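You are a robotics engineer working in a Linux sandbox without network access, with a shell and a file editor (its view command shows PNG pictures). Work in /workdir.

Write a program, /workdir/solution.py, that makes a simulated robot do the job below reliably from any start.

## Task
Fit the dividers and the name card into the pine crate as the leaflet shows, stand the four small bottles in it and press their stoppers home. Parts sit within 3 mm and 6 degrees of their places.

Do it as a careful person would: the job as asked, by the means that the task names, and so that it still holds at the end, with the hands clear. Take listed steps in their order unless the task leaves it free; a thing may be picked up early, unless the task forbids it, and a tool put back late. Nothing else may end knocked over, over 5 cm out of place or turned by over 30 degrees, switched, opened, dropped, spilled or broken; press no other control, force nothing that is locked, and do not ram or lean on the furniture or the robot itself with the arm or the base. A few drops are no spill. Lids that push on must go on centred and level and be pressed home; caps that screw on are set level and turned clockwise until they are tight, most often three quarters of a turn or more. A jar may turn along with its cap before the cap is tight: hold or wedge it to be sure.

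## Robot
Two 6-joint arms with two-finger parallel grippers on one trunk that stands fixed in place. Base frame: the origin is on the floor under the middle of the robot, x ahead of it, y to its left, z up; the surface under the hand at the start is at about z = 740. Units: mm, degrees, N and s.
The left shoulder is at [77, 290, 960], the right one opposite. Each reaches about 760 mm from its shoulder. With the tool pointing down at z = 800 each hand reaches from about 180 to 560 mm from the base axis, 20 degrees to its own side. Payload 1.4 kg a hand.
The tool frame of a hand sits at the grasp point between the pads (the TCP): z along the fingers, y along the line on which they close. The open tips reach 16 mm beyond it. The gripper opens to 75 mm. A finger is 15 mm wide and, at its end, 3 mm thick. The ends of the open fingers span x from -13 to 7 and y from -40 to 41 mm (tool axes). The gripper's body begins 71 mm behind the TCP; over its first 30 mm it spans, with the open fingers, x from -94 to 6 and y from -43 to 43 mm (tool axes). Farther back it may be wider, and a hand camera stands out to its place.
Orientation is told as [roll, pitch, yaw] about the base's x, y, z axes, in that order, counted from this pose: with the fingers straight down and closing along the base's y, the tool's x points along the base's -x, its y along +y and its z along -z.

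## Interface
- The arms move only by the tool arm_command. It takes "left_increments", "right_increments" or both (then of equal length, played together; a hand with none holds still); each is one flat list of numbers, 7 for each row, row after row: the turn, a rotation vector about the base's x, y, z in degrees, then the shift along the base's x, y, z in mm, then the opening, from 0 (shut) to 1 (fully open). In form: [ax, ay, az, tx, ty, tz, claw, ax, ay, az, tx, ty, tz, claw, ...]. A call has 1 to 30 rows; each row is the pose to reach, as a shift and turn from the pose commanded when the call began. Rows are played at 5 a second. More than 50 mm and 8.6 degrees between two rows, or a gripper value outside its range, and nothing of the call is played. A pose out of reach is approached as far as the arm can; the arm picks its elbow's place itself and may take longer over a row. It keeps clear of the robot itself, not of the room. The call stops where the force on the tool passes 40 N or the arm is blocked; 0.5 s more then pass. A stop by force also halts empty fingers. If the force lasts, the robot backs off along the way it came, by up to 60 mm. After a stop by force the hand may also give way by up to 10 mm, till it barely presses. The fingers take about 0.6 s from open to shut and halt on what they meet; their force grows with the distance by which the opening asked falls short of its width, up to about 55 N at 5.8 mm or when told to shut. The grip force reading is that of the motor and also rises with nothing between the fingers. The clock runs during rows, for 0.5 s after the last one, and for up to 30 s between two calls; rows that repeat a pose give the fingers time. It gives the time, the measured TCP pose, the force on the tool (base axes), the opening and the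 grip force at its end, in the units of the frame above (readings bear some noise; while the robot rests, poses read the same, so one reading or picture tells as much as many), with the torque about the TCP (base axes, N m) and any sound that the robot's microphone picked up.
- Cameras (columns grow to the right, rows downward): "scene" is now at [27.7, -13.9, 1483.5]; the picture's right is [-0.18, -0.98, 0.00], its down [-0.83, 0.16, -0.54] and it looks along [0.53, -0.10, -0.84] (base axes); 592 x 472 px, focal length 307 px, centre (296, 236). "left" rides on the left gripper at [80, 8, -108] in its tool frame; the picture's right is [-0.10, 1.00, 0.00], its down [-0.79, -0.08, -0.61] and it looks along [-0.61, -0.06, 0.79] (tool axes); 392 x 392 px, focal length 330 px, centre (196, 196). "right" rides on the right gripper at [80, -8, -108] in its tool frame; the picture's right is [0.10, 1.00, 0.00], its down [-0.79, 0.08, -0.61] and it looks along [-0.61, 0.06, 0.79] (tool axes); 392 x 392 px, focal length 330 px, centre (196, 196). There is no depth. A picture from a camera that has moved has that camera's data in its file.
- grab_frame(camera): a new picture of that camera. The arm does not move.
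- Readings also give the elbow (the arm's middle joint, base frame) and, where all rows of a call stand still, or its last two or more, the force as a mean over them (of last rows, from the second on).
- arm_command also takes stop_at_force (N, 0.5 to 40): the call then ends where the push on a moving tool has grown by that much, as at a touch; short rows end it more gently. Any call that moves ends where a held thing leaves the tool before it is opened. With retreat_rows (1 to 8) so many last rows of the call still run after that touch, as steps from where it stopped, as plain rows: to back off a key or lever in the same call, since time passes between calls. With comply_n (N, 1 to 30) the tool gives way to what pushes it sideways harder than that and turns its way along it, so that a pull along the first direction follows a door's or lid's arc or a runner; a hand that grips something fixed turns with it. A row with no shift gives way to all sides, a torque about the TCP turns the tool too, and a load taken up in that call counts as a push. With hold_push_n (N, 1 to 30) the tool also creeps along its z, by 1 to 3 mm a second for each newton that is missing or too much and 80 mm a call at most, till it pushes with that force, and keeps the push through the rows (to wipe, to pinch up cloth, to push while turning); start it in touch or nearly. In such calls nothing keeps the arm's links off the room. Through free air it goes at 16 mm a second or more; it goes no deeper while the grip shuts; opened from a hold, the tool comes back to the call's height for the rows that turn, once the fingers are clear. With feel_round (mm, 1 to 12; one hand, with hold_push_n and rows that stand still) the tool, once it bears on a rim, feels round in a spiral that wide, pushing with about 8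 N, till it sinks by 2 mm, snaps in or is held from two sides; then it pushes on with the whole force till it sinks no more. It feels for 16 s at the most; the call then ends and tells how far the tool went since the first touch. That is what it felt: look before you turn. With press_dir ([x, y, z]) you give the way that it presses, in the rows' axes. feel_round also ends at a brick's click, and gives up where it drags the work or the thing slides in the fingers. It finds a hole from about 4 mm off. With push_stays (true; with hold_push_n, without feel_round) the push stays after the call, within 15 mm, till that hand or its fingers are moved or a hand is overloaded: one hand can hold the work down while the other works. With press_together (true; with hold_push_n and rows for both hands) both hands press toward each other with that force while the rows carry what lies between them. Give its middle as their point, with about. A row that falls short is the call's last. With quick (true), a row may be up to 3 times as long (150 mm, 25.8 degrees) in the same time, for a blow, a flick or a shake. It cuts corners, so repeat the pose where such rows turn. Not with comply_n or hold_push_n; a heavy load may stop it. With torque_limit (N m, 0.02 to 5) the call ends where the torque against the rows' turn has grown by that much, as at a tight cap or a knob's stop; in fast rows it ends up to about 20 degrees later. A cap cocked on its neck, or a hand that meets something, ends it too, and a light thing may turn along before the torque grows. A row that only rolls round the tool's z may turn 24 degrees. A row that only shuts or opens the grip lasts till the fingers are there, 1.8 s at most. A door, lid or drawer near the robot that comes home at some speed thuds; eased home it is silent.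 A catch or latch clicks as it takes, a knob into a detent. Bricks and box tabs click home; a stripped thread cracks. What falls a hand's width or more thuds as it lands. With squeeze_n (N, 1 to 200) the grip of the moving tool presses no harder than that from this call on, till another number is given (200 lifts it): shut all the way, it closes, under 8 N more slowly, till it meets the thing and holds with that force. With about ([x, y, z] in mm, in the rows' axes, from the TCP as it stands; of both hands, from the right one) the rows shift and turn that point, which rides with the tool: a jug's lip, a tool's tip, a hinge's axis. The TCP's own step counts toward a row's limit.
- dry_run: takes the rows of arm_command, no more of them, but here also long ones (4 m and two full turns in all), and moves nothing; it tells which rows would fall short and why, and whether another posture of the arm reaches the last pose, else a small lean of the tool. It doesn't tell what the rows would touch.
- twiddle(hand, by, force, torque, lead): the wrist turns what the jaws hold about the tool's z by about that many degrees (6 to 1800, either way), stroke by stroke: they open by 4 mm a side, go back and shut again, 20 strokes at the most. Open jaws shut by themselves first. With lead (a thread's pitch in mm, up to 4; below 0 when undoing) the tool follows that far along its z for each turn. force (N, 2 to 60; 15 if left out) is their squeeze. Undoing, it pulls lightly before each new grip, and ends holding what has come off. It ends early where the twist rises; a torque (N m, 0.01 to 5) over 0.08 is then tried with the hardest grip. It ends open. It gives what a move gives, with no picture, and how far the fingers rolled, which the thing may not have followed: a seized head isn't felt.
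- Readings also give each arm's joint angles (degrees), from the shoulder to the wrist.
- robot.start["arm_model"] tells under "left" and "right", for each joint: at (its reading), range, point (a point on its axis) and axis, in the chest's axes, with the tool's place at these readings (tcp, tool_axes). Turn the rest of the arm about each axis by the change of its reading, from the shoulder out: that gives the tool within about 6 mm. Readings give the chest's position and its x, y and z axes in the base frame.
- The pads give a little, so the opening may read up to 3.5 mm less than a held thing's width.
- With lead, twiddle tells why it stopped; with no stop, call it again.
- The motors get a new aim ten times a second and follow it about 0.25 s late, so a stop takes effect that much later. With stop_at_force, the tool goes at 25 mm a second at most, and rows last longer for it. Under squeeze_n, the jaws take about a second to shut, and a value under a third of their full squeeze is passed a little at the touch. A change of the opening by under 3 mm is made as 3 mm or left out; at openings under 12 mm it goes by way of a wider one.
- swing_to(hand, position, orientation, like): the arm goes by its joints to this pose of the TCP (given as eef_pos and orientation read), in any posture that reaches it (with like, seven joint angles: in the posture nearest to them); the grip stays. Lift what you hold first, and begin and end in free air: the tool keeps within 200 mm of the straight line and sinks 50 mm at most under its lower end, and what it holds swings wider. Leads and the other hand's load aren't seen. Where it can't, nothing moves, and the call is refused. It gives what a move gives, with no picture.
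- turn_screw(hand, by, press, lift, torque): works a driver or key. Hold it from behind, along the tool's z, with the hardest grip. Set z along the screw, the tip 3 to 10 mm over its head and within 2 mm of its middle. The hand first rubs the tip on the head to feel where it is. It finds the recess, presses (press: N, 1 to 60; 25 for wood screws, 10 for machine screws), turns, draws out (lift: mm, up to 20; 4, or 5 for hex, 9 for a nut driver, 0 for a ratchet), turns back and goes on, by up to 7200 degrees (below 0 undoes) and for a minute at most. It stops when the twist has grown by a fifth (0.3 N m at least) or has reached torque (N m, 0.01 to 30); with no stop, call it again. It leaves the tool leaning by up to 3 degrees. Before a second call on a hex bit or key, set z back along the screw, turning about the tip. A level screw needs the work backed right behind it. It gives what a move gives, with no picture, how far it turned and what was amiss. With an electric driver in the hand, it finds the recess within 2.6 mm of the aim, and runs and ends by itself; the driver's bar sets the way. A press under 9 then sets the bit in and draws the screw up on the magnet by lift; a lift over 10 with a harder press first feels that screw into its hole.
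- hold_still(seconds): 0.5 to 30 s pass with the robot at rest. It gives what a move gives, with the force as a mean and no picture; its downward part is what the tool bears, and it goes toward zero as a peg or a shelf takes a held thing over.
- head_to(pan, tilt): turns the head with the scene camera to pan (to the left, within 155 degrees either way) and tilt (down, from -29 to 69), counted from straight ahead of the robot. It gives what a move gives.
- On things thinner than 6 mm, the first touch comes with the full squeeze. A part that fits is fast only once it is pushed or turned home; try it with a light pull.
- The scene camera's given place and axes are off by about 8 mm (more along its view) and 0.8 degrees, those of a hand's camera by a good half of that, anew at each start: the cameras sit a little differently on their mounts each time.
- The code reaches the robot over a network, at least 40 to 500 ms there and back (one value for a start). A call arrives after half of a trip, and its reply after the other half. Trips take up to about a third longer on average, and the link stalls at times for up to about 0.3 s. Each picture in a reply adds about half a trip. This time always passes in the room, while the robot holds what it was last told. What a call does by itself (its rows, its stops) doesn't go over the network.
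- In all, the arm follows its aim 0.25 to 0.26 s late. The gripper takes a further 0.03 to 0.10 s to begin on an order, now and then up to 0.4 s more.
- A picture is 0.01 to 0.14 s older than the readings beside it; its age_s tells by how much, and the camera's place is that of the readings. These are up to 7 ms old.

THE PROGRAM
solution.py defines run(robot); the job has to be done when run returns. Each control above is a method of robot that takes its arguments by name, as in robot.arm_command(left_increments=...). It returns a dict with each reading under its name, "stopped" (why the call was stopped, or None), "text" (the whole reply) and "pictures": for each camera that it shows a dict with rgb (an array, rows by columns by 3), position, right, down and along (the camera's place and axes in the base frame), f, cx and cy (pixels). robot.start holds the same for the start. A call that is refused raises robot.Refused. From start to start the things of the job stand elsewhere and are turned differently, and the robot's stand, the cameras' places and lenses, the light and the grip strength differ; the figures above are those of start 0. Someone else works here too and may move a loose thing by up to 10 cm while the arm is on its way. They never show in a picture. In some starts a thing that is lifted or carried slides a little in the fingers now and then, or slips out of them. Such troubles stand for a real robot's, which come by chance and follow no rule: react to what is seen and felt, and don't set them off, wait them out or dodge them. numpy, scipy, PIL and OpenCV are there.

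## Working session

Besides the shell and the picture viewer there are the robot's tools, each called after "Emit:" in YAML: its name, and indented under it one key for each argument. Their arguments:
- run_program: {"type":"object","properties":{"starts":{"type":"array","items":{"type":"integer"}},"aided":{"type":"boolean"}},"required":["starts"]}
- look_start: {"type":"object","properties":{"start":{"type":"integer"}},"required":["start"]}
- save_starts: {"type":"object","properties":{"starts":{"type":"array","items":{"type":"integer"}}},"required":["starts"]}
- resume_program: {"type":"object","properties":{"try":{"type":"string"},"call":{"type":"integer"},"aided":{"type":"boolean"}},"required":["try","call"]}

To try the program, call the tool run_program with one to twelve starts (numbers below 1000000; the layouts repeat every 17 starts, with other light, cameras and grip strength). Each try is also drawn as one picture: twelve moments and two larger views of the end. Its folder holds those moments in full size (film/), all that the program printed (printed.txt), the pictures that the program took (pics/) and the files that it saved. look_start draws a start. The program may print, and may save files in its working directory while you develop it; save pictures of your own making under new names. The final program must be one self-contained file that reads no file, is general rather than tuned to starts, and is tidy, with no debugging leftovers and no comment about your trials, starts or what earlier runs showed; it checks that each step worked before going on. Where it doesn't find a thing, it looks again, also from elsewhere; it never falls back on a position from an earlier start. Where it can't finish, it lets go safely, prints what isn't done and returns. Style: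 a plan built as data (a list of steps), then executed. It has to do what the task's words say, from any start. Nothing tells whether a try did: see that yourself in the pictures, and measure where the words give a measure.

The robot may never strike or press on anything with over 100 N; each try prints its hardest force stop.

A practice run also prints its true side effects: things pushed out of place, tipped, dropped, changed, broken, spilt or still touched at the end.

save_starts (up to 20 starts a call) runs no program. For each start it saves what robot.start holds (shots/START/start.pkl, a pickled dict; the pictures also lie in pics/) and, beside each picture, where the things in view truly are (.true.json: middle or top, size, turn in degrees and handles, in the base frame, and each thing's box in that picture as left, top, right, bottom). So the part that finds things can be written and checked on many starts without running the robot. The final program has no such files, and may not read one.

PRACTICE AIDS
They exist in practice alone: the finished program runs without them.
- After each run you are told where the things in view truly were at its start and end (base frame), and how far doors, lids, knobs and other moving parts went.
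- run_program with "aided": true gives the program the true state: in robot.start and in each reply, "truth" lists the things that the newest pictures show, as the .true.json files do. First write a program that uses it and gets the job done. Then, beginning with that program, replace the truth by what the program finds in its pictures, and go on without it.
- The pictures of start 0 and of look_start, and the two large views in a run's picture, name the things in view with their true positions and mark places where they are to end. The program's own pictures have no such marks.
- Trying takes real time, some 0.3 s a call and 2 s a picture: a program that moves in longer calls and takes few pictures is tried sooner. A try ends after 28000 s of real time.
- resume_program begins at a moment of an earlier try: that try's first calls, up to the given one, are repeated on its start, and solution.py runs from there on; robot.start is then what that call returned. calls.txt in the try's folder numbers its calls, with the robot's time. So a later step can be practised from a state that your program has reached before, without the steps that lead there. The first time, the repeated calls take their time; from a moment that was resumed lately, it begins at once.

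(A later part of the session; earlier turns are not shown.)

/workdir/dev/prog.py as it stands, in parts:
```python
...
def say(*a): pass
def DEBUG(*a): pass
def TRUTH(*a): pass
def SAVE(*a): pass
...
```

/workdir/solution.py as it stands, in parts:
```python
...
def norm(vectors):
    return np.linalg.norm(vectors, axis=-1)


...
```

Emit:
run_program:
  starts: [175,176,177,178,179,180,181,182,183,184,185,186]

```text
start 175: the program ran to its end; ended at 1289 s after 594 calls; force stops 0; side effects: none; picture: runs/031_start175/film.png
truly, at the start (base frame, mm): long divider middle [415.0, 320.0, 786.0], turned -90.0 degrees; short divider middle [505.0, 320.0, 786.0], turned -90.0 degrees; name card middle [335.0, 320.0, 775.0], turned -90.0 degrees; small rhubarb wine bottle middle [298.0, -294.0, 844.0], turned -4.0 degrees; small rhubarb wine bottle middle [499.0, -345.0, 835.0], turned -175.0 degrees; small rhubarb wine bottle middle [562.0, 98.0, 844.0], turned 95.0 degrees; small rhubarb wine bottle middle [397.0, -79.0, 844.0], turned 18.0 degrees; cork stopper middle [436.0, -142.0, 764.0], turned 176.0 degrees; cork stopper middle [286.0, -184.0, 764.0], turned 87.0 degrees; cork stopper middle [300.0, -47.0, 764.0], turned 95.0 degrees; cork stopper middle [552.0, -227.0, 764.0], turned -49.0 degrees; pine bottle crate middle [430.0, 90.0, 784.0], turned -90.0 degrees; green work board middle [435.0, 90.0, 752.0], turned -90.0 degrees
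truly, at the end (base frame, mm): long divider middle [435.0, 90.0, 794.0], turned 90.0 degrees; short divider middle [435.0, 90.0, 794.0], turned 0.0 degrees; name card middle [365.0, 90.0, 820.0], turned -90.0 degrees; small rhubarb wine bottle middle [406.0, 126.0, 852.0], turned -4.0 degrees; small rhubarb wine bottle middle [405.0, 57.0, 852.0], turned -135.0 degrees; small rhubarb wine bottle middle [464.0, 56.0, 852.0], turned 75.0 degrees; small rhubarb wine bottle middle [465.0, 126.0, 852.0], turned 38.0 degrees; cork stopper middle [464.0, 56.0, 945.0], turned -177.0 degrees; cork stopper middle [406.0, 126.0, 945.0], turned 137.0 degrees; cork stopper middle [465.0, 126.0, 945.0], turned 146.0 degrees; cork stopper middle [405.0, 57.0, 945.0], turned -10.0 degrees
The crate is complete.

start 176: the program ran to its end; ended at 1525 s after 642 calls; force stops 0; side effects: none; picture: runs/031_start176/film.png
truly, at the start (base frame, mm): long divider middle [465.0, 420.0, 786.0], turned -90.0 degrees; short divider middle [555.0, 420.0, 786.0], turned -90.0 degrees; name card middle [385.0, 420.0, 775.0], turned -90.0 degrees; small rhubarb wine bottle middle [349.0, 179.0, 844.0], turned -143.0 degrees; small rhubarb wine bottle middle [347.0, -341.0, 765.0], turned 2.0 degrees; small rhubarb wine bottle middle [618.0, 172.0, 844.0], turned 17.0 degrees; small rhubarb wine bottle middle [580.0, -114.0, 844.0], turned 49.0 degrees; cork stopper middle [348.0, -21.0, 764.0], turned 171.0 degrees; cork stopper middle [366.0, -98.0, 764.0], turned 26.0 degrees; cork stopper middle [522.0, -278.0, 755.0], turned -136.0 degrees; cork stopper middle [336.0, 76.0, 764.0], turned 119.0 degrees; pine bottle crate middle [480.0, 190.0, 784.0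], turned -90.0 degrees; green work board middle [485.0, 190.0, 752.0], turned -90.0 degrees
truly, at the end (base frame, mm): long divider middle [486.0, 190.0, 794.0], turned 90.0 degrees; short divider middle [486.0, 190.0, 794.0], turned -180.0 degrees; name card middle [415.0, 190.0, 820.0], turned -90.0 degrees; small rhubarb wine bottle middle [514.0, 225.0, 852.0], turned -127.0 degrees; small rhubarb wine bottle middle [455.0, 154.0, 852.0], turned 143.0 degrees; small rhubarb wine bottle middle [515.0, 156.0, 852.0], turned -64.0 degrees; small rhubarb wine bottle middle [454.0, 226.0, 852.0], turned 99.0 degrees; cork stopper middle [515.0, 156.0, 945.0], turned -159.0 degrees; cork stopper middle [454.0, 226.0, 945.0], turned 75.0 degrees; cork stopper middle [455.0, 154.0, 945.0], turned -93.0 degrees; cork stopper middle [514.0, 225.0, 945.0], turned 150.0 degrees
The crate is complete.

start 177: the program ran to its end; ended at 1365 s after 583 calls; force stops 0; side effects: none; picture: runs/031_start177/film.png
truly, at the start (base frame, mm): long divider middle [465.0, 320.0, 786.0], turned -90.0 degrees; short divider middle [555.0, 320.0, 786.0], turned -90.0 degrees; name card middle [385.0, 320.0, 775.0], turned -90.0 degrees; small rhubarb wine bottle middle [531.0, -180.0, 844.0], turned -86.0 degrees; small rhubarb wine bottle middle [507.0, -298.0, 844.0], turned 49.0 degrees; small rhubarb wine bottle middle [342.0, -9.0, 844.0], turned 157.0 degrees; small rhubarb wine bottle middle [352.0, -258.0, 844.0], turned -30.0 degrees; cork stopper middle [575.0, -75.0, 764.0], turned 104.0 degrees; cork stopper middle [339.0, -137.0, 764.0], turned -103.0 degrees; cork stopper middle [436.0, -305.0, 764.0], turned 81.0 degrees;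 cork stopper middle [353.0, -80.0, 764.0], turned 45.0 degrees; pine bottle crate middle [480.0, 90.0, 784.0], turned -90.0 degrees; green work board middle [485.0, 90.0, 752.0], turned -90.0 degrees
truly, at the end (base frame, mm): long divider middle [486.0, 90.0, 794.0], turned 90.0 degrees; short divider middle [485.0, 90.0, 794.0], turned 180.0 degrees; name card middle [415.0, 91.0, 820.0], turned -90.0 degrees; small rhubarb wine bottle middle [516.0, 57.0, 852.0], turned -47.0 degrees; small rhubarb wine bottle middle [454.0, 55.0, 852.0], turned 78.0 degrees; small rhubarb wine bottle middle [515.0, 123.0, 852.0], turned -155.0 degrees; small rhubarb wine bottle middle [456.0, 125.0, 852.0], turned 39.0 degrees; cork stopper middle [456.0, 125.0, 945.0], turned 135.0 degrees; cork stopper middle [516.0, 57.0, 945.0], turned -73.0 degrees; cork stopper middle [454.0, 55.0, 945.0], turned -160.0 degrees; cork stopper middle [515.0, 123.0, 945.0], turned 98.0 degrees
The crate is complete.

start 178: the program ran to its end; ended at 1131 s after 496 calls; force stops 0; side effects: none; picture: runs/031_start178/film.png
truly, at the start (base frame, mm): long divider middle [515.0, 370.0, 786.0], turned -90.0 degrees; short divider middle [605.0, 370.0, 786.0], turned -90.0 degrees; name card middle [435.0, 370.0, 775.0], turned -90.0 degrees; small rhubarb wine bottle middle [654.0, -51.0, 844.0], turned 171.0 degrees; small rhubarb wine bottle middle [589.0, -202.0, 844.0], turned -30.0 degrees; small rhubarb wine bottle middle [390.0, 157.0, 844.0], turned 42.0 degrees; small rhubarb wine bottle middle [384.0, -208.0, 844.0], turned 101.0 degrees; cork stopper middle [423.0, -100.0, 764.0], turned -61.0 degrees; cork stopper middle [403.0, -34.0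, 764.0], turned -11.0 degrees; cork stopper middle [604.0, -135.0, 764.0], turned 112.0 degrees; cork stopper middle [522.0, -302.0, 755.0], turned -3.0 degrees; pine bottle crate middle [530.0, 140.0, 784.0], turned -90.0 degrees; green work board middle [535.0, 140.0, 752.0], turned -90.0 degrees
truly, at the end (base frame, mm): long divider middle [536.0, 140.0, 794.0], turned -90.0 degrees; short divider middle [535.0, 140.0, 794.0], turned 180.0 degrees; name card middle [465.0, 140.0, 820.0], turned -90.0 degrees; small rhubarb wine bottle middle [566.0, 104.0, 852.0], turned -169.0 degrees; small rhubarb wine bottle middle [507.0, 105.0, 852.0], turned 0.0 degrees; small rhubarb wine bottle middle [566.0, 174.0, 852.0], turned 52.0 degrees; small rhubarb wine bottle middle [506.0, 174.0, 852.0], turned 161.0 degrees; cork stopper middle [566.0, 104.0, 945.0], turned -28.0 degrees; cork stopper middle [566.0, 174.0, 945.0], turned 17.0 degrees; cork stopper middle [506.0, 174.0, 945.0], turned 132.0 degrees; cork stopper middle [507.0, 105.0, 945.0], turned 37.0 degrees
The crate is complete.

start 179: the program ran to its end; ended at 1482 s after 565 calls; force stops 0; side effects: none; picture: runs/031_start179/film.png
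truly, at the start (base frame, mm): long divider middle [415.0, 270.0, 786.0], turned -90.0 degrees; short divider middle [505.0, 270.0, 786.0], turned -90.0 degrees; name card middle [335.0, 270.0, 775.0], turned -90.0 degrees; small rhubarb wine bottle middle [291.0, -310.0, 844.0], turned -89.0 degrees; small rhubarb wine bottle middle [278.0, 27.0, 844.0], turned -29.0 degrees; small rhubarb wine bottle middle [490.0, -482.0, 765.0], turned 179.0 degrees; small rhubarb wine bottle middle [491.0, -285.0, 844.0], turned 111.0 degrees; cork stopper middle [322.0, -132.0, 764.0], turned 18.0 degrees; cork stopper middle [482.0, -103.0, 764.0], turned -72.0 degrees; cork stopper middle [271.0, -379.0, 755.0], turned 113.0 degrees; pine bottle crate middle [430.0, 40.0, 784.0], turned -90.0 degrees; green work board middle [435.0, 40.0, 752.0], turned -90.0 degrees
truly, at the end (base frame, mm): long divider middle [436.0, 40.0, 794.0], turned -90.0 degrees; short divider middle [436.0, 41.0, 794.0], turned 0.0 degrees; name card middle [365.0, 40.0, 820.0], turned -90.0 degrees; small rhubarb wine bottle middle [466.0, 6.0, 852.0], turned -60.0 degrees; small rhubarb wine bottle middle [468.0, 75.0, 852.0], turned 21.0 degrees; small rhubarb wine bottle middle [405.0, 5.0, 852.0], turned -30.0 degrees; small rhubarb wine bottle middle [405.0, 74.0, 852.0], turned 169.0 degrees; cork stopper middle [405.0, 74.0, 945.0], turned -154.0 degrees; cork stopper middle [468.0, 75.0, 945.0], turned 50.0 degrees; cork stopper middle [466.0, 6.0, 945.0], turned -53.0 degrees; cork stopper middle [405.0, 5.0, 945.0], turned -98.0 degrees
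The crate is complete.

start 180: the program ran to its end; ended at 1214 s after 521 calls; force stops 0; side effects: none; picture: runs/031_start180/film.png
truly, at the start (base frame, mm): long divider middle [415.0, 320.0, 786.0], turned -90.0 degrees; short divider middle [505.0, 320.0, 786.0], turned -90.0 degrees; name card middle [335.0, 320.0, 775.0], turned -90.0 degrees; small rhubarb wine bottle middle [537.0, -137.0, 844.0], turned 4.0 degrees; small rhubarb wine bottle middle [316.0, -155.0, 844.0], turned 18.0 degrees; small rhubarb wine bottle middle [281.0, 11.0, 844.0], turned -7.0 degrees; small rhubarb wine bottle middle [399.0, -441.0, 765.0], turned 4.0 degrees; cork stopper middle [461.0, -47.0, 764.0], turned -143.0 degrees; cork stopper middle [518.0, -235.0, 764.0], turned -16.0 degrees; cork stopper middle [455.0, -174.0, 764.0], turned -101.0 degrees; cork stopper middle [546.0, -78.0, 764.0], turned -87.0 degrees; pine bottle crate middle [430.0, 90.0, 784.0], turned -90.0 degrees; green work board middle [435.0, 90.0, 752.0], turned -90.0 degrees
truly, at the end (base frame, mm): long divider middle [436.0, 90.0, 794.0], turned 90.0 degrees; short divider middle [435.0, 90.0, 794.0], turned 180.0 degrees; name card middle [365.0, 90.0, 820.0], turned -90.0 degrees; small rhubarb wine bottle middle [406.0, 124.0, 852.0], turned 13.0 degrees; small rhubarb wine bottle middle [466.0, 57.0, 852.0], turned 28.0 degrees; small rhubarb wine bottle middle [466.0, 125.0, 852.0], turned 82.0 degrees; small rhubarb wine bottle middle [406.0, 55.0, 852.0], turned 87.0 degrees; cork stopper middle [466.0, 125.0, 945.0], turned -172.0 degrees; cork stopper middle [406.0, 55.0, 945.0], turned 25.0 degrees; cork stopper middle [406.0, 124.0,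 945.0], turned -82.0 degrees; cork stopper middle [466.0, 57.0, 945.0], turned -66.0 degrees
The crate is complete.

start 181: the program ran to its end; ended at 1356 s after 508 calls; force stops 0; side effects: none; picture: runs/031_start181/film.png
truly, at the start (base frame, mm): long divider middle [415.0, 420.0, 786.0], turned -90.0 degrees; short divider middle [505.0, 420.0, 786.0], turned -90.0 degrees; name card middle [335.0, 420.0, 775.0], turned -90.0 degrees; small rhubarb wine bottle middle [326.0, 64.0, 844.0], turned 36.0 degrees; small rhubarb wine bottle middle [482.0, 41.0, 844.0], turned 140.0 degrees; small rhubarb wine bottle middle [527.0, -146.0, 844.0], turned 34.0 degrees; small rhubarb wine bottle middle [379.0, -51.0, 844.0], turned 174.0 degrees; cork stopper middle [277.0, -85.0, 764.0], turned -71.0 degrees; cork stopper middle [309.0, -194.0, 764.0], turned -47.0 degrees; cork stopper middle [315.0, 181.0, 764.0], turned 85.0 degrees; cork stopper middle [457.0, -241.0, 755.0], turned 163.0 degrees; pine bottle crate middle [430.0, 190.0, 784.0], turned -90.0 degrees; green work board middle [435.0, 190.0, 752.0], turned -90.0 degrees
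truly, at the end (base frame, mm): long divider middle [436.0, 190.0, 794.0], turned 90.0 degrees; short divider middle [435.0, 190.0, 794.0], turned 180.0 degrees; name card middle [365.0, 191.0, 820.0], turned -90.0 degrees; small rhubarb wine bottle middle [467.0, 224.0, 852.0], turned 65.0 degrees; small rhubarb wine bottle middle [465.0, 155.0, 852.0], turned 113.0 degrees; small rhubarb wine bottle middle [406.0, 155.0, 852.0], turned 90.0 degrees; small rhubarb wine bottle middle [405.0, 224.0, 852.0], turned -146.0 degrees; cork stopper middle [465.0, 155.0, 945.0], turned 8.0 degrees; cork stopper middle [405.0, 224.0, 945.0], turned 66.0 degrees; cork stopper middle [467.0, 224.0, 945.0], turned 127.0 degrees; cork stopper middle [406.0, 155.0, 945.0], turned -176.0 degrees
The crate is complete.

start 182: the program ran to its end; ended at 1248 s after 561 calls; force stops 0; side effects: none; picture: runs/031_start182/film.png
truly, at the start (base frame, mm): long divider middle [465.0, 370.0, 786.0], turned -90.0 degrees; short divider middle [555.0, 370.0, 786.0], turned -90.0 degrees; name card middle [385.0, 370.0, 775.0], turned -90.0 degrees; small rhubarb wine bottle middle [479.0, -74.0, 844.0], turned -177.0 degrees; small rhubarb wine bottle middle [542.0, -207.0, 844.0], turned -50.0 degrees; small rhubarb wine bottle middle [573.0, 11.0, 844.0], turned -69.0 degrees; small rhubarb wine bottle middle [602.0, 96.0, 844.0], turned -171.0 degrees; cork stopper middle [358.0, -117.0, 764.0], turned 140.0 degrees; cork stopper middle [518.0, -300.0, 755.0], turned -176.0 degrees; cork stopper middle [357.0, 107.0, 764.0], turned -115.0 degrees; cork stopper middle [413.0, -294.0, 755.0], turned 126.0 degrees; pine bottle crate middle [480.0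, 140.0, 784.0], turned -90.0 degrees; green work board middle [485.0, 140.0, 752.0], turned -90.0 degrees
truly, at the end (base frame, mm): long divider middle [485.0, 140.0, 794.0], turned 90.0 degrees; short divider middle [485.0, 140.0, 794.0], turned 180.0 degrees; name card middle [414.0, 140.0, 820.0], turned -90.0 degrees; small rhubarb wine bottle middle [516.0, 173.0, 852.0], turned -148.0 degrees; small rhubarb wine bottle middle [456.0, 105.0, 852.0], turned -20.0 degrees; small rhubarb wine bottle middle [457.0, 175.0, 852.0], turned -69.0 degrees; small rhubarb wine bottle middle [515.0, 106.0, 852.0], turned -162.0 degrees; cork stopper middle [515.0, 106.0, 945.0], turned 169.0 degrees; cork stopper middle [456.0, 105.0, 945.0], turned -157.0 degrees; cork stopper middle [516.0, 173.0, 945.0], turned -135.0 degrees; cork stopper middle [457.0, 175.0, 945.0], turned 129.0 degrees
The crate is complete.

start 183: the program ran to its end; ended at 1130 s after 548 calls; force stops 0; side effects: none; picture: runs/031_start183/film.png
truly, at the start (base frame, mm): long divider middle [465.0, 270.0, 786.0], turned -90.0 degrees; short divider middle [555.0, 270.0, 786.0], turned -90.0 degrees; name card middle [385.0, 270.0, 775.0], turned -90.0 degrees; small rhubarb wine bottle middle [349.0, 56.0, 844.0], turned -77.0 degrees; small rhubarb wine bottle middle [620.0, -92.0, 844.0], turned 150.0 degrees; small rhubarb wine bottle middle [524.0, -196.0, 844.0], turned 89.0 degrees; small rhubarb wine bottle middle [600.0, -266.0, 844.0], turned 127.0 degrees; cork stopper middle [400.0, -399.0, 755.0], turned -81.0 degrees; cork stopper middle [380.0, -89.0, 764.0], turned 174.0 degrees; cork stopper middle [341.0, -177.0, 764.0], turned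 -64.0 degrees; cork stopper middle [332.0, -277.0, 764.0], turned -45.0 degrees; pine bottle crate middle [480.0, 40.0, 784.0], turned -90.0 degrees; green work board middle [485.0, 40.0, 752.0], turned -90.0 degrees
truly, at the end (base frame, mm): long divider middle [486.0, 40.0, 794.0], turned -90.0 degrees; short divider middle [486.0, 40.0, 794.0], turned 0.0 degrees; name card middle [415.0, 41.0, 820.0], turned -90.0 degrees; small rhubarb wine bottle middle [517.0, 75.0, 852.0], turned -98.0 degrees; small rhubarb wine bottle middle [456.0, 75.0, 852.0], turned 173.0 degrees; small rhubarb wine bottle middle [515.0, 7.0, 852.0], turned 118.0 degrees; small rhubarb wine bottle middle [456.0, 6.0, 852.0], turned 162.0 degrees; cork stopper middle [456.0, 6.0, 945.0], turned -2.0 degrees; cork stopper middle [517.0, 75.0, 945.0], turned -166.0 degrees; cork stopper middle [515.0, 7.0, 945.0], turned -35.0 degrees; cork stopper middle [456.0, 75.0, 945.0], turned -5.0 degrees
The crate is complete.

start 184: the program ran to its end; ended at 1599 s after 634 calls; force stops 0; side effects: none; picture: runs/031_start184/film.png
truly, at the start (base frame, mm): long divider middle [515.0, 220.0, 786.0], turned -90.0 degrees; short divider middle [605.0, 220.0, 786.0], turned -90.0 degrees; name card middle [435.0, 220.0, 775.0], turned -90.0 degrees; small rhubarb wine bottle middle [381.0, -319.0, 844.0], turned 103.0 degrees; small rhubarb wine bottle middle [409.0, -446.0, 835.0], turned 153.0 degrees; small rhubarb wine bottle middle [662.0, -118.0, 844.0], turned -88.0 degrees; small rhubarb wine bottle middle [654.0, -252.0, 844.0], turned 8.0 degrees; cork stopper middle [380.0, -253.0, 764.0], turned 126.0 degrees; cork stopper middle [585.0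, -288.0, 764.0], turned 39.0 degrees; cork stopper middle [485.0, -242.0, 764.0], turned -37.0 degrees; cork stopper middle [455.0, -149.0, 764.0], turned 130.0 degrees; pine bottle crate middle [530.0, -10.0, 784.0], turned -90.0 degrees; green work board middle [535.0, -10.0, 752.0], turned -90.0 degrees
truly, at the end (base frame, mm): long divider middle [536.0, -10.0, 794.0], turned -90.0 degrees; short divider middle [535.0, -10.0, 794.0], turned 0.0 degrees; name card middle [465.0, -11.0, 820.0], turned -90.0 degrees; small rhubarb wine bottle middle [566.0, -45.0, 852.0], turned 135.0 degrees; small rhubarb wine bottle middle [507.0, -45.0, 852.0], turned -156.0 degrees; small rhubarb wine bottle middle [565.0, 26.0, 852.0], turned -78.0 degrees; small rhubarb wine bottle middle [506.0, 25.0, 852.0], turned 38.0 degrees; cork stopper middle [566.0, -45.0, 945.0], turned -155.0 degrees; cork stopper middle [507.0, -45.0, 945.0], turned 71.0 degrees; cork stopper middle [506.0, 25.0, 945.0], turned -8.0 degrees; cork stopper middle [565.0, 26.0, 945.0], turned 131.0 degrees
The crate is complete.

start 185: the program ran to its end; ended at 1737 s after 701 calls; force stops 0; side effects: none; picture: runs/031_start185/film.png
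truly, at the start (base frame, mm): long divider middle [515.0, 370.0, 786.0], turned -90.0 degrees; short divider middle [605.0, 370.0, 786.0], turned -90.0 degrees; name card middle [435.0, 370.0, 775.0], turned -90.0 degrees; small rhubarb wine bottle middle [485.0, 23.0, 844.0], turned 11.0 degrees; small rhubarb wine bottle middle [398.0, -230.0, 844.0], turned 130.0 degrees; small rhubarb wine bottle middle [659.0, 128.0, 844.0], turned 147.0 degrees; cork stopper middle [616.0, -3.0, 764.0], turned -74.0 degrees; cork stopper middle [419.0, -46.0, 764.0], turned 21.0 degrees; cork stopper middle [399.0, 37.0, 764.0], turned 150.0 degrees; cork stopper middle [518.0, -81.0, 764.0], turned -47.0 degrees; pine bottle crate middle [530.0, 140.0, 784.0], turned -90.0 degrees; green work board middle [535.0, 140.0, 752.0], turned -90.0 degrees
truly, at the end (base frame, mm): long divider middle [536.0, 140.0, 794.0], turned 90.0 degrees; short divider middle [536.0, 139.0, 794.0], turned -180.0 degrees; name card middle [465.0, 139.0, 820.0], turned -90.0 degrees; small rhubarb wine bottle middle [567.0, 175.0, 852.0], turned 28.0 degrees; small rhubarb wine bottle middle [507.0, 173.0, 852.0], turned 171.0 degrees; small rhubarb wine bottle middle [567.0, 104.0, 852.0], turned 145.0 degrees; small rhubarb wine bottle middle [506.0, 106.0, 852.0], turned -146.0 degrees; cork stopper middle [506.0, 106.0, 945.0], turned -97.0 degrees; cork stopper middle [567.0, 104.0, 945.0], turned 40.0 degrees; cork stopper middle [567.0, 175.0, 945.0], turned 179.0 degrees; cork stopper middle [507.0, 173.0, 945.0], turned -27.0 degrees
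The crate is complete.

start 186: the program ran to its end; ended at 1379 s after 635 calls; force stops 0; side effects: none; picture: runs/031_start186/film.png
truly, at the start (base frame, mm): long divider middle [415.0, 320.0, 786.0], turned -90.0 degrees; short divider middle [505.0, 320.0, 786.0], turned -90.0 degrees; name card middle [335.0, 320.0, 775.0], turned -90.0 degrees; small rhubarb wine bottle middle [286.0, -100.0, 844.0], turned -68.0 degrees; small rhubarb wine bottle middle [474.0, -430.0, 765.0], turned -177.0 degrees; small rhubarb wine bottle middle [277.0, 75.0, 844.0], turned 41.0 degrees; small rhubarb wine bottle middle [476.0, -218.0, 844.0], turned 142.0 degrees; cork stopper middle [389.0, -135.0, 764.0], turned 119.0 degrees; cork stopper middle [392.0, -306.0, 764.0], turned -38.0 degrees; cork stopper middle [282.0, -175.0, 764.0], turned -97.0 degrees; cork stopper middle [321.0, -346.0, 755.0], turned -95.0 degrees; pine bottle crate middle [430.0, 90.0, 784.0], turned -90.0 degrees; green work board middle [435.0, 90.0, 752.0], turned -90.0 degrees
truly, at the end (base frame, mm): long divider middle [435.0, 90.0, 794.0], turned 90.0 degrees; short divider middle [435.0, 90.0, 794.0], turned -180.0 degrees; name card middle [365.0, 90.0, 820.0], turned -90.0 degrees; small rhubarb wine bottle middle [464.0, 54.0, 852.0], turned -77.0 degrees; small rhubarb wine bottle middle [405.0, 54.0, 852.0], turned 43.0 degrees; small rhubarb wine bottle middle [467.0, 124.0, 852.0], turned 61.0 degrees; small rhubarb wine bottle middle [407.0, 126.0, 852.0], turned -175.0 degrees; cork stopper middle [467.0, 124.0, 945.0], turned 148.0 degrees; cork stopper middle [407.0, 126.0, 945.0], turned 98.0 degrees; cork stopper middle [464.0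, 54.0, 945.0], turned -45.0 degrees; cork stopper middle [405.0, 54.0, 945.0], turned 34.0 degrees
The crate is complete.
```

```bash
cd /workdir; md5sum solution.py runs/031_start179/solution.py; cat > dev/ends031.py <<'EOF'
import numpy as np
E={175:((435,90),[(435,90),(435,90),(365,90)],[(406,126),(405,57),(464,56),(465,126)]),
176:((485,190),[(486,190),(486,190),(415,190)],[(514,225),(455,154),(515,156),(454,226)]),
177:((485,90),[(486,90),(485,90),(415,91)],[(516,57),(454,55),(515,123),(456,125)]),
178:((535,140),[(536,140),(535,140),(465,140)],[(566,104),(507,105),(566,174),(506,174)]),
179:((435,40),[(436,40),(436,41),(365,40)],[(466,6),(468,75),(405,5),(405,74)]),
180:((435,90),[(436,90),(435,90),(365,90)],[(406,124),(466,57),(466,125),(406,55)]),
181:((435,190),[(436,190),(435,190),(365,191)],[(467,224),(465,155),(406,155),(405,224)]),
182:((485,140),[(485,140),(485,140),(414,140)],[(516,173),(456,105),(457,175),(515,106)]),
183:((485,40),[(486,40),(486,40),(415,41)],[(517,75),(456,75),(515,7),(456,6)]),
184:((535,-10),[(536,-10),(535,-10),(465,-11)],[(566,-45),(507,-45),(565,26),(506,25)]),
185:((535,140),[(536,140),(536,139),(465,139)],[(567,175),(507,173),(567,104),(506,106)]),
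186:((435,90),[(435,90),(435,90),(365,90)],[(464,54),(405,54),(467,124),(407,126)])}
for s,(c,p,b) in E.items():
    P=np.array(p)-c-[(0,0),(0,0),(-70,0)];B=np.array(b)-c;B=B-np.sign(B)*(30.1,34.6)
    print(s,'plates %.1f'%np.linalg.norm(P,axis=1).max(),'bottles %.1f'%np.linalg.norm(B,axis=1).max(),'(against the crate as it ended %.1f)'%np.linalg.norm(B-P.mean(0),axis=1).max())
EOF
python3 dev/ends031.py; cat runs/031_start*/printed.txt | sort | uniq -c
```

```text
2c90522a417c0f111022490d2dd68c39  solution.py
2c90522a417c0f111022490d2dd68c39  runs/031_start179/solution.py
175 plates 0.0 bottles 1.8 (against the crate as it ended 1.8)
176 plates 1.0 bottles 1.7 (against the crate as it ended 2.1)
177 plates 1.0 bottles 1.8 (against the crate as it ended 2.0)
178 plates 1.0 bottles 2.1 (against the crate as it ended 1.8)
179 plates 1.4 bottles 2.9 (against the crate as it ended 2.2)
180 plates 1.0 bottles 1.8 (against the crate as it ended 1.7)
181 plates 1.0 bottles 2.0 (against the crate as it ended 1.8)
182 plates 1.0 bottles 2.1 (against the crate as it ended 2.5)
183 plates 1.0 bottles 1.9 (against the crate as it ended 1.5)
184 plates 1.0 bottles 2.1 (against the crate as it ended 1.8)
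185 plates 1.4 bottles 2.6 (against the crate as it ended 1.7)
186 plates 0.0 bottles 2.5 (against the crate as it ended 2.5)
     12 The crate is complete.
```

View /workdir/runs/031_start179/film.png

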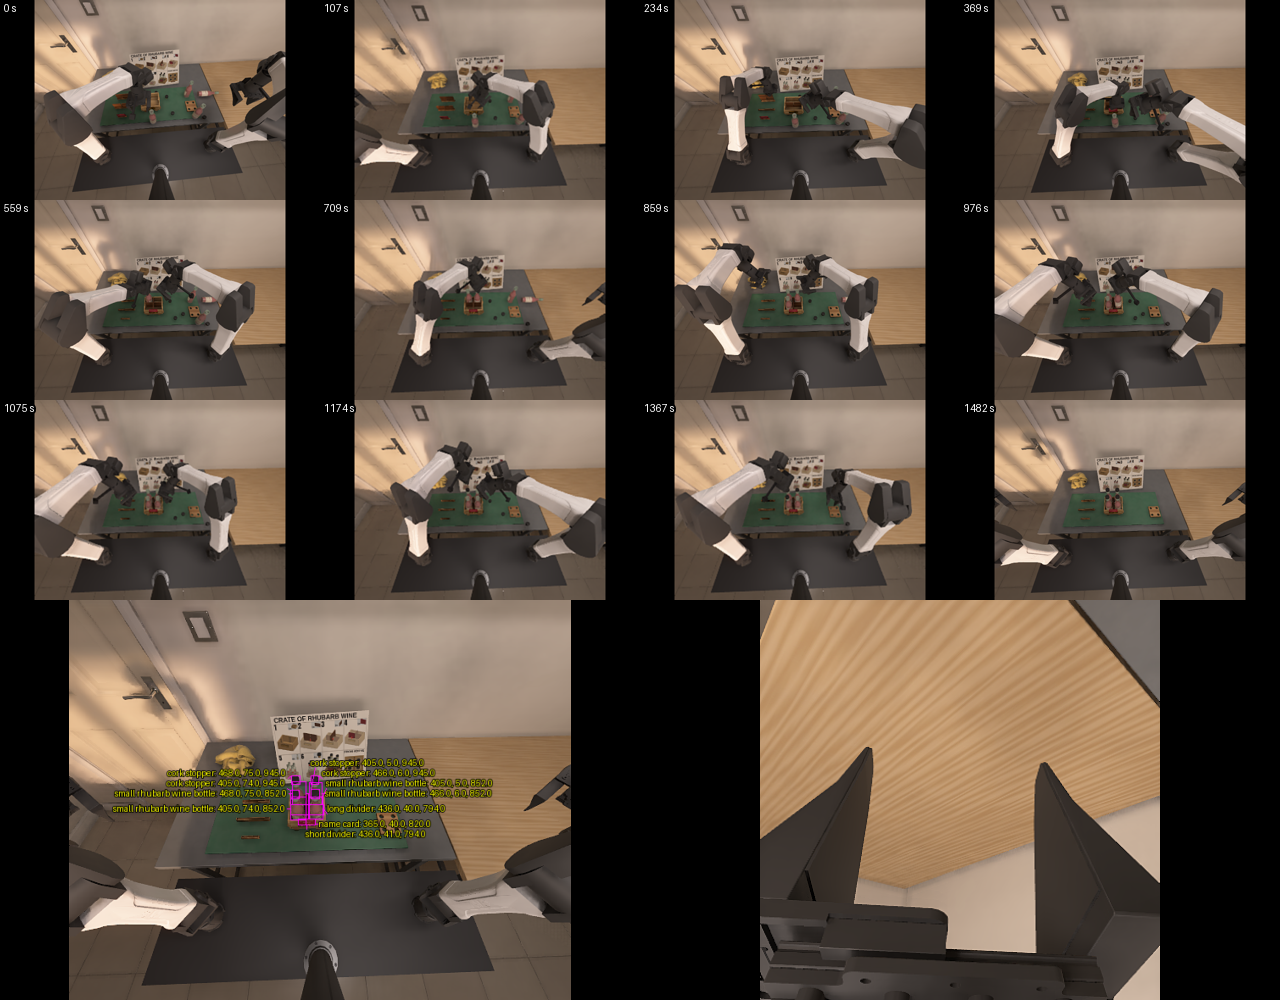

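Emit:
run_program:
  starts: [187,188,189,190,191]

```text
start 187: the program ran to its end; ended at 1459 s after 679 calls; force stops 0; side effects: none; picture: runs/032_start187/film.png
truly, at the start (base frame, mm): long divider middle [465.0, 270.0, 786.0], turned -90.0 degrees; short divider middle [555.0, 270.0, 786.0], turned -90.0 degrees; name card middle [385.0, 270.0, 775.0], turned -90.0 degrees; small rhubarb wine bottle middle [353.0, -196.0, 844.0], turned 67.0 degrees; small rhubarb wine bottle middle [329.0, -327.0, 844.0], turned -106.0 degrees; small rhubarb wine bottle middle [617.0, -68.0, 844.0], turned -83.0 degrees; small rhubarb wine bottle middle [363.0, 12.0, 844.0], turned -163.0 degrees; cork stopper middle [454.0, -141.0, 764.0], turned -155.0 degrees; cork stopper middle [570.0, -337.0, 764.0], turned -75.0 degrees; cork stopper middle [488.0, -329.0, 764.0], turned -140.0 degrees; cork stopper middle [580.0, -263.0, 764.0], turned 100.0 degrees; pine bottle crate middle [480.0, 40.0, 784.0], turned -90.0 degrees; green work board middle [485.0, 40.0, 752.0], turned -90.0 degrees
truly, at the end (base frame, mm): long divider middle [486.0, 40.0, 794.0], turned -90.0 degrees; short divider middle [485.0, 40.0, 794.0], turned 0.0 degrees; name card middle [415.0, 41.0, 820.0], turned -90.0 degrees; small rhubarb wine bottle middle [515.0, 73.0, 852.0], turned 127.0 degrees; small rhubarb wine bottle middle [456.0, 5.0, 852.0], turned -70.0 degrees; small rhubarb wine bottle middle [456.0, 74.0, 852.0], turned -66.0 degrees; small rhubarb wine bottle middle [516.0, 7.0, 852.0], turned -163.0 degrees; cork stopper middle [515.0, 73.0, 945.0], turned -133.0 degrees; cork stopper middle [456.0, 5.0, 945.0], turned -25.0 degrees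; cork stopper middle [456.0, 74.0, 945.0], turned -81.0 degrees; cork stopper middle [516.0, 7.0, 945.0], turned 139.0 degrees
The crate is complete.

start 188: the program ran to its end; ended at 1367 s after 585 calls; force stops 0; side effects: none; picture: runs/032_start188/film.png
truly, at the start (base frame, mm): long divider middle [515.0, 270.0, 786.0], turned -90.0 degrees; short divider middle [605.0, 270.0, 786.0], turned -90.0 degrees; name card middle [435.0, 270.0, 775.0], turned -90.0 degrees; small rhubarb wine bottle middle [609.0, -189.0, 844.0], turned 137.0 degrees; small rhubarb wine bottle middle [407.0, 69.0, 844.0], turned 144.0 degrees; small rhubarb wine bottle middle [590.0, -269.0, 844.0], turned 85.0 degrees; small rhubarb wine bottle middle [646.0, 8.0, 844.0], turned 74.0 degrees; cork stopper middle [403.0, -395.0, 755.0], turned 65.0 degrees; cork stopper middle [421.0, -330.0, 764.0], turned -16.0 degrees; cork stopper middle [386.0, -158.0, 764.0], turned 135.0 degrees; cork stopper middle [496.0, -97.0, 764.0], turned -138.0 degrees
truly, at the end (base frame, mm): long divider middle [535.0, 40.0, 794.0], turned -90.0 degrees; short divider middle [535.0, 40.0, 794.0], turned 0.0 degrees; name card middle [465.0, 40.0, 820.0], turned -90.0 degrees; small rhubarb wine bottle middle [505.0, 74.0, 852.0], turned 177.0 degrees; small rhubarb wine bottle middle [566.0, 6.0, 852.0], turned 124.0 degrees; small rhubarb wine bottle middle [505.0, 7.0, 852.0], turned 115.0 degrees; small rhubarb wine bottle middle [565.0, 75.0, 852.0], turned 76.0 degrees; cork stopper middle [505.0, 6.0, 945.0], turned 142.0 degrees; cork stopper middle [505.0, 74.0, 945.0], turned 7.0 degrees; cork stopper middle [566.0, 6.0, 945.0], turned 163.0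 degrees; cork stopper middle [565.0, 75.0, 945.0], turned -174.0 degrees
The crate is complete.

start 189: the program ran to its end; ended at 1793 s after 831 calls; force stops 0; side effects: none; picture: runs/032_start189/film.png
truly, at the start (base frame, mm): long divider middle [515.0, 370.0, 786.0], turned -90.0 degrees; short divider middle [605.0, 370.0, 786.0], turned -90.0 degrees; name card middle [435.0, 370.0, 775.0], turned -90.0 degrees; small rhubarb wine bottle middle [508.0, -92.0, 844.0], turned 90.0 degrees; small rhubarb wine bottle middle [391.0, -381.0, 765.0], turned 178.0 degrees; small rhubarb wine bottle middle [579.0, -184.0, 844.0], turned -111.0 degrees; small rhubarb wine bottle middle [600.0, -100.0, 844.0], turned -77.0 degrees; cork stopper middle [662.0, 16.0, 764.0], turned -36.0 degrees; cork stopper middle [482.0, -294.0, 755.0], turned -111.0 degrees; cork stopper middle [591.0, -24.0, 764.0], turned -87.0 degrees; cork stopper middle [533.0, -301.0, 755.0], turned -102.0 degrees; pine bottle crate middle [530.0, 140.0, 784.0], turned -90.0 degrees; green work board middle [535.0, 140.0, 752.0], turned -90.0 degrees
truly, at the end (base frame, mm): long divider middle [536.0, 141.0, 794.0], turned 90.0 degrees; short divider middle [536.0, 141.0, 794.0], turned 180.0 degrees; name card middle [465.0, 140.0, 820.0], turned -89.0 degrees; small rhubarb wine bottle middle [566.0, 175.0, 852.0], turned 123.0 degrees; small rhubarb wine bottle middle [505.0, 107.0, 852.0], turned -35.0 degrees; small rhubarb wine bottle middle [506.0, 175.0, 852.0], turned -82.0 degrees; small rhubarb wine bottle middle [567.0, 106.0, 852.0], turned -27.0 degrees; cork stopper middle [567.0, 106.0, 945.0], turned -55.0 degrees; cork stopper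 middle [505.0, 107.0, 945.0], turned -94.0 degrees; cork stopper middle [566.0, 175.0, 945.0], turned -86.0 degrees; cork stopper middle [506.0, 175.0, 945.0], turned -50.0 degrees
Trouble in 'stand the front right bottle in the crate': the right arm was stopped: stopped in row 4 (right hand): the held thing left the tool; the commanded pose is now the measured one
The crate is complete.

start 190: the program ran to its end; ended at 1726 s after 655 calls; force stops 0; side effects: none; picture: runs/032_start190/film.png
truly, at the start (base frame, mm): long divider middle [415.0, 370.0, 786.0], turned -90.0 degrees; short divider middle [505.0, 370.0, 786.0], turned -90.0 degrees; name card middle [335.0, 370.0, 775.0], turned -90.0 degrees; small rhubarb wine bottle middle [342.0, -130.0, 844.0], turned -165.0 degrees; small rhubarb wine bottle middle [509.0, -178.0, 844.0], turned -161.0 degrees; small rhubarb wine bottle middle [305.0, -255.0, 844.0], turned -112.0 degrees; small rhubarb wine bottle middle [519.0, 2.0, 844.0], turned 131.0 degrees; cork stopper middle [319.0, 95.0, 764.0], turned -6.0 degrees; cork stopper middle [466.0, -278.0, 755.0], turned 41.0 degrees; cork stopper middle [373.0, 7.0, 764.0], turned -83.0 degrees; cork stopper middle [294.0, 44.0, 764.0], turned 109.0 degrees; pine bottle crate middle [430.0, 140.0, 784.0], turned -90.0 degrees; green work board middle [435.0, 140.0, 752.0], turned -90.0 degrees
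truly, at the end (base frame, mm): long divider middle [436.0, 140.0, 794.0], turned 90.0 degrees; short divider middle [435.0, 140.0, 794.0], turned 180.0 degrees; name card middle [365.0, 141.0, 820.0], turned -90.0 degrees; small rhubarb wine bottle middle [466.0, 106.0, 852.0], turned -166.0 degrees; small rhubarb wine bottle middle [405.0, 175.0, 852.0], turned -109.0 degrees; small rhubarb wine bottle middle [404.0, 107.0, 852.0], turned -15.0 degrees; small rhubarb wine bottle middle [466.0, 174.0, 852.0], turned 139.0 degrees; cork stopper middle [405.0, 176.0, 945.0], turned 61.0 degrees; cork stopper middle [404.0, 107.0, 945.0], turned 103.0 degrees; cork stopper middle [466.0, 106.0, 945.0], turned -112.0 degrees; cork stopper middle [466.0, 174.0, 945.0], turned 140.0 degrees
Trouble in 'stand the front right bottle in the crate': the left arm was stopped: stopped in row 12 (left hand): the held thing left the tool; the commanded pose is now the measured one
The crate is complete.

start 191: the program ran to its end; ended at 1414 s after 641 calls; force stops 0; side effects: none; picture: runs/032_start191/film.png
truly, at the start (base frame, mm): long divider middle [465.0, 370.0, 786.0], turned -90.0 degrees; short divider middle [555.0, 370.0, 786.0], turned -90.0 degrees; name card middle [385.0, 370.0, 775.0], turned -90.0 degrees; small rhubarb wine bottle middle [349.0, 81.0, 844.0], turned -81.0 degrees; small rhubarb wine bottle middle [370.0, -299.0, 835.0], turned 65.0 degrees; small rhubarb wine bottle middle [619.0, 65.0, 844.0], turned 79.0 degrees; small rhubarb wine bottle middle [515.0, -142.0, 844.0], turned -67.0 degrees; cork stopper middle [310.0, 7.0, 753.0], turned 144.0 degrees; cork stopper middle [592.0, -13.0, 764.0],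 turned -101.0 degrees; cork stopper middle [334.0, -132.0, 764.0], turned 63.0 degrees; pine bottle crate middle [480.0, 140.0, 784.0], turned -90.0 degrees; green work board middle [485.0, 140.0, 752.0], turned -90.0 degrees
truly, at the end (base frame, mm): long divider middle [486.0, 140.0, 794.0], turned 90.0 degrees; short divider middle [485.0, 140.0, 794.0], turned 180.0 degrees; name card middle [415.0, 141.0, 820.0], turned -90.0 degrees; small rhubarb wine bottle middle [516.0, 175.0, 852.0], turned -59.0 degrees; small rhubarb wine bottle middle [455.0, 107.0, 852.0], turned 66.0 degrees; small rhubarb wine bottle middle [517.0, 107.0, 852.0], turned 87.0 degrees; small rhubarb wine bottle middle [456.0, 175.0, 852.0], turned -31.0 degrees; cork stopper middle [455.0, 107.0, 945.0], turned -41.0 degrees; cork stopper middle [517.0, 107.0, 945.0], turned -109.0 degrees; cork stopper middle [456.0, 175.0, 945.0], turned -28.0 degrees; cork stopper middle [516.0, 175.0, 945.0], turned 100.0 degrees
Trouble in 'put in the stopper of the front right bottle': the stopper is not where it was seen
The crate is complete.
```

```bash
cd /workdir; md5sum solution.py runs/031_start175/solution.py runs/032_start191/solution.py; grep -c "say(\|DEBUG\|TRUTH\|SAVE\|open(" solution.py; python3 - <<'EOF'
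import numpy as np
E={187:((485,40),[(515,73),(456,5),(456,74),(516,7)]),188:((535,40),[(505,74),(566,6),(505,7),(565,75)]),189:((535,140),[(566,175),(505,107),(506,175),(567,106)]),190:((435,140),[(466,106),(405,175),(404,107),(466,174)]),191:((485,140),[(516,175),(455,107),(517,107),(456,175)])}
for s,(c,b) in E.items():
    B=np.array(b)-c;print(s,'farthest bottle %.1f mm'%np.linalg.norm(B-np.sign(B)*(30.1,34.6),axis=1).max())
EOF
```

```text
2c90522a417c0f111022490d2dd68c39  solution.py
2c90522a417c0f111022490d2dd68c39  runs/031_start175/solution.py
2c90522a417c0f111022490d2dd68c39  runs/032_start191/solution.py
0
187 farthest bottle 1.8 mm
188 farthest bottle 1.6 mm
189 farthest bottle 2.0 mm
190 farthest bottle 1.8 mm
191 farthest bottle 2.5 mm
```

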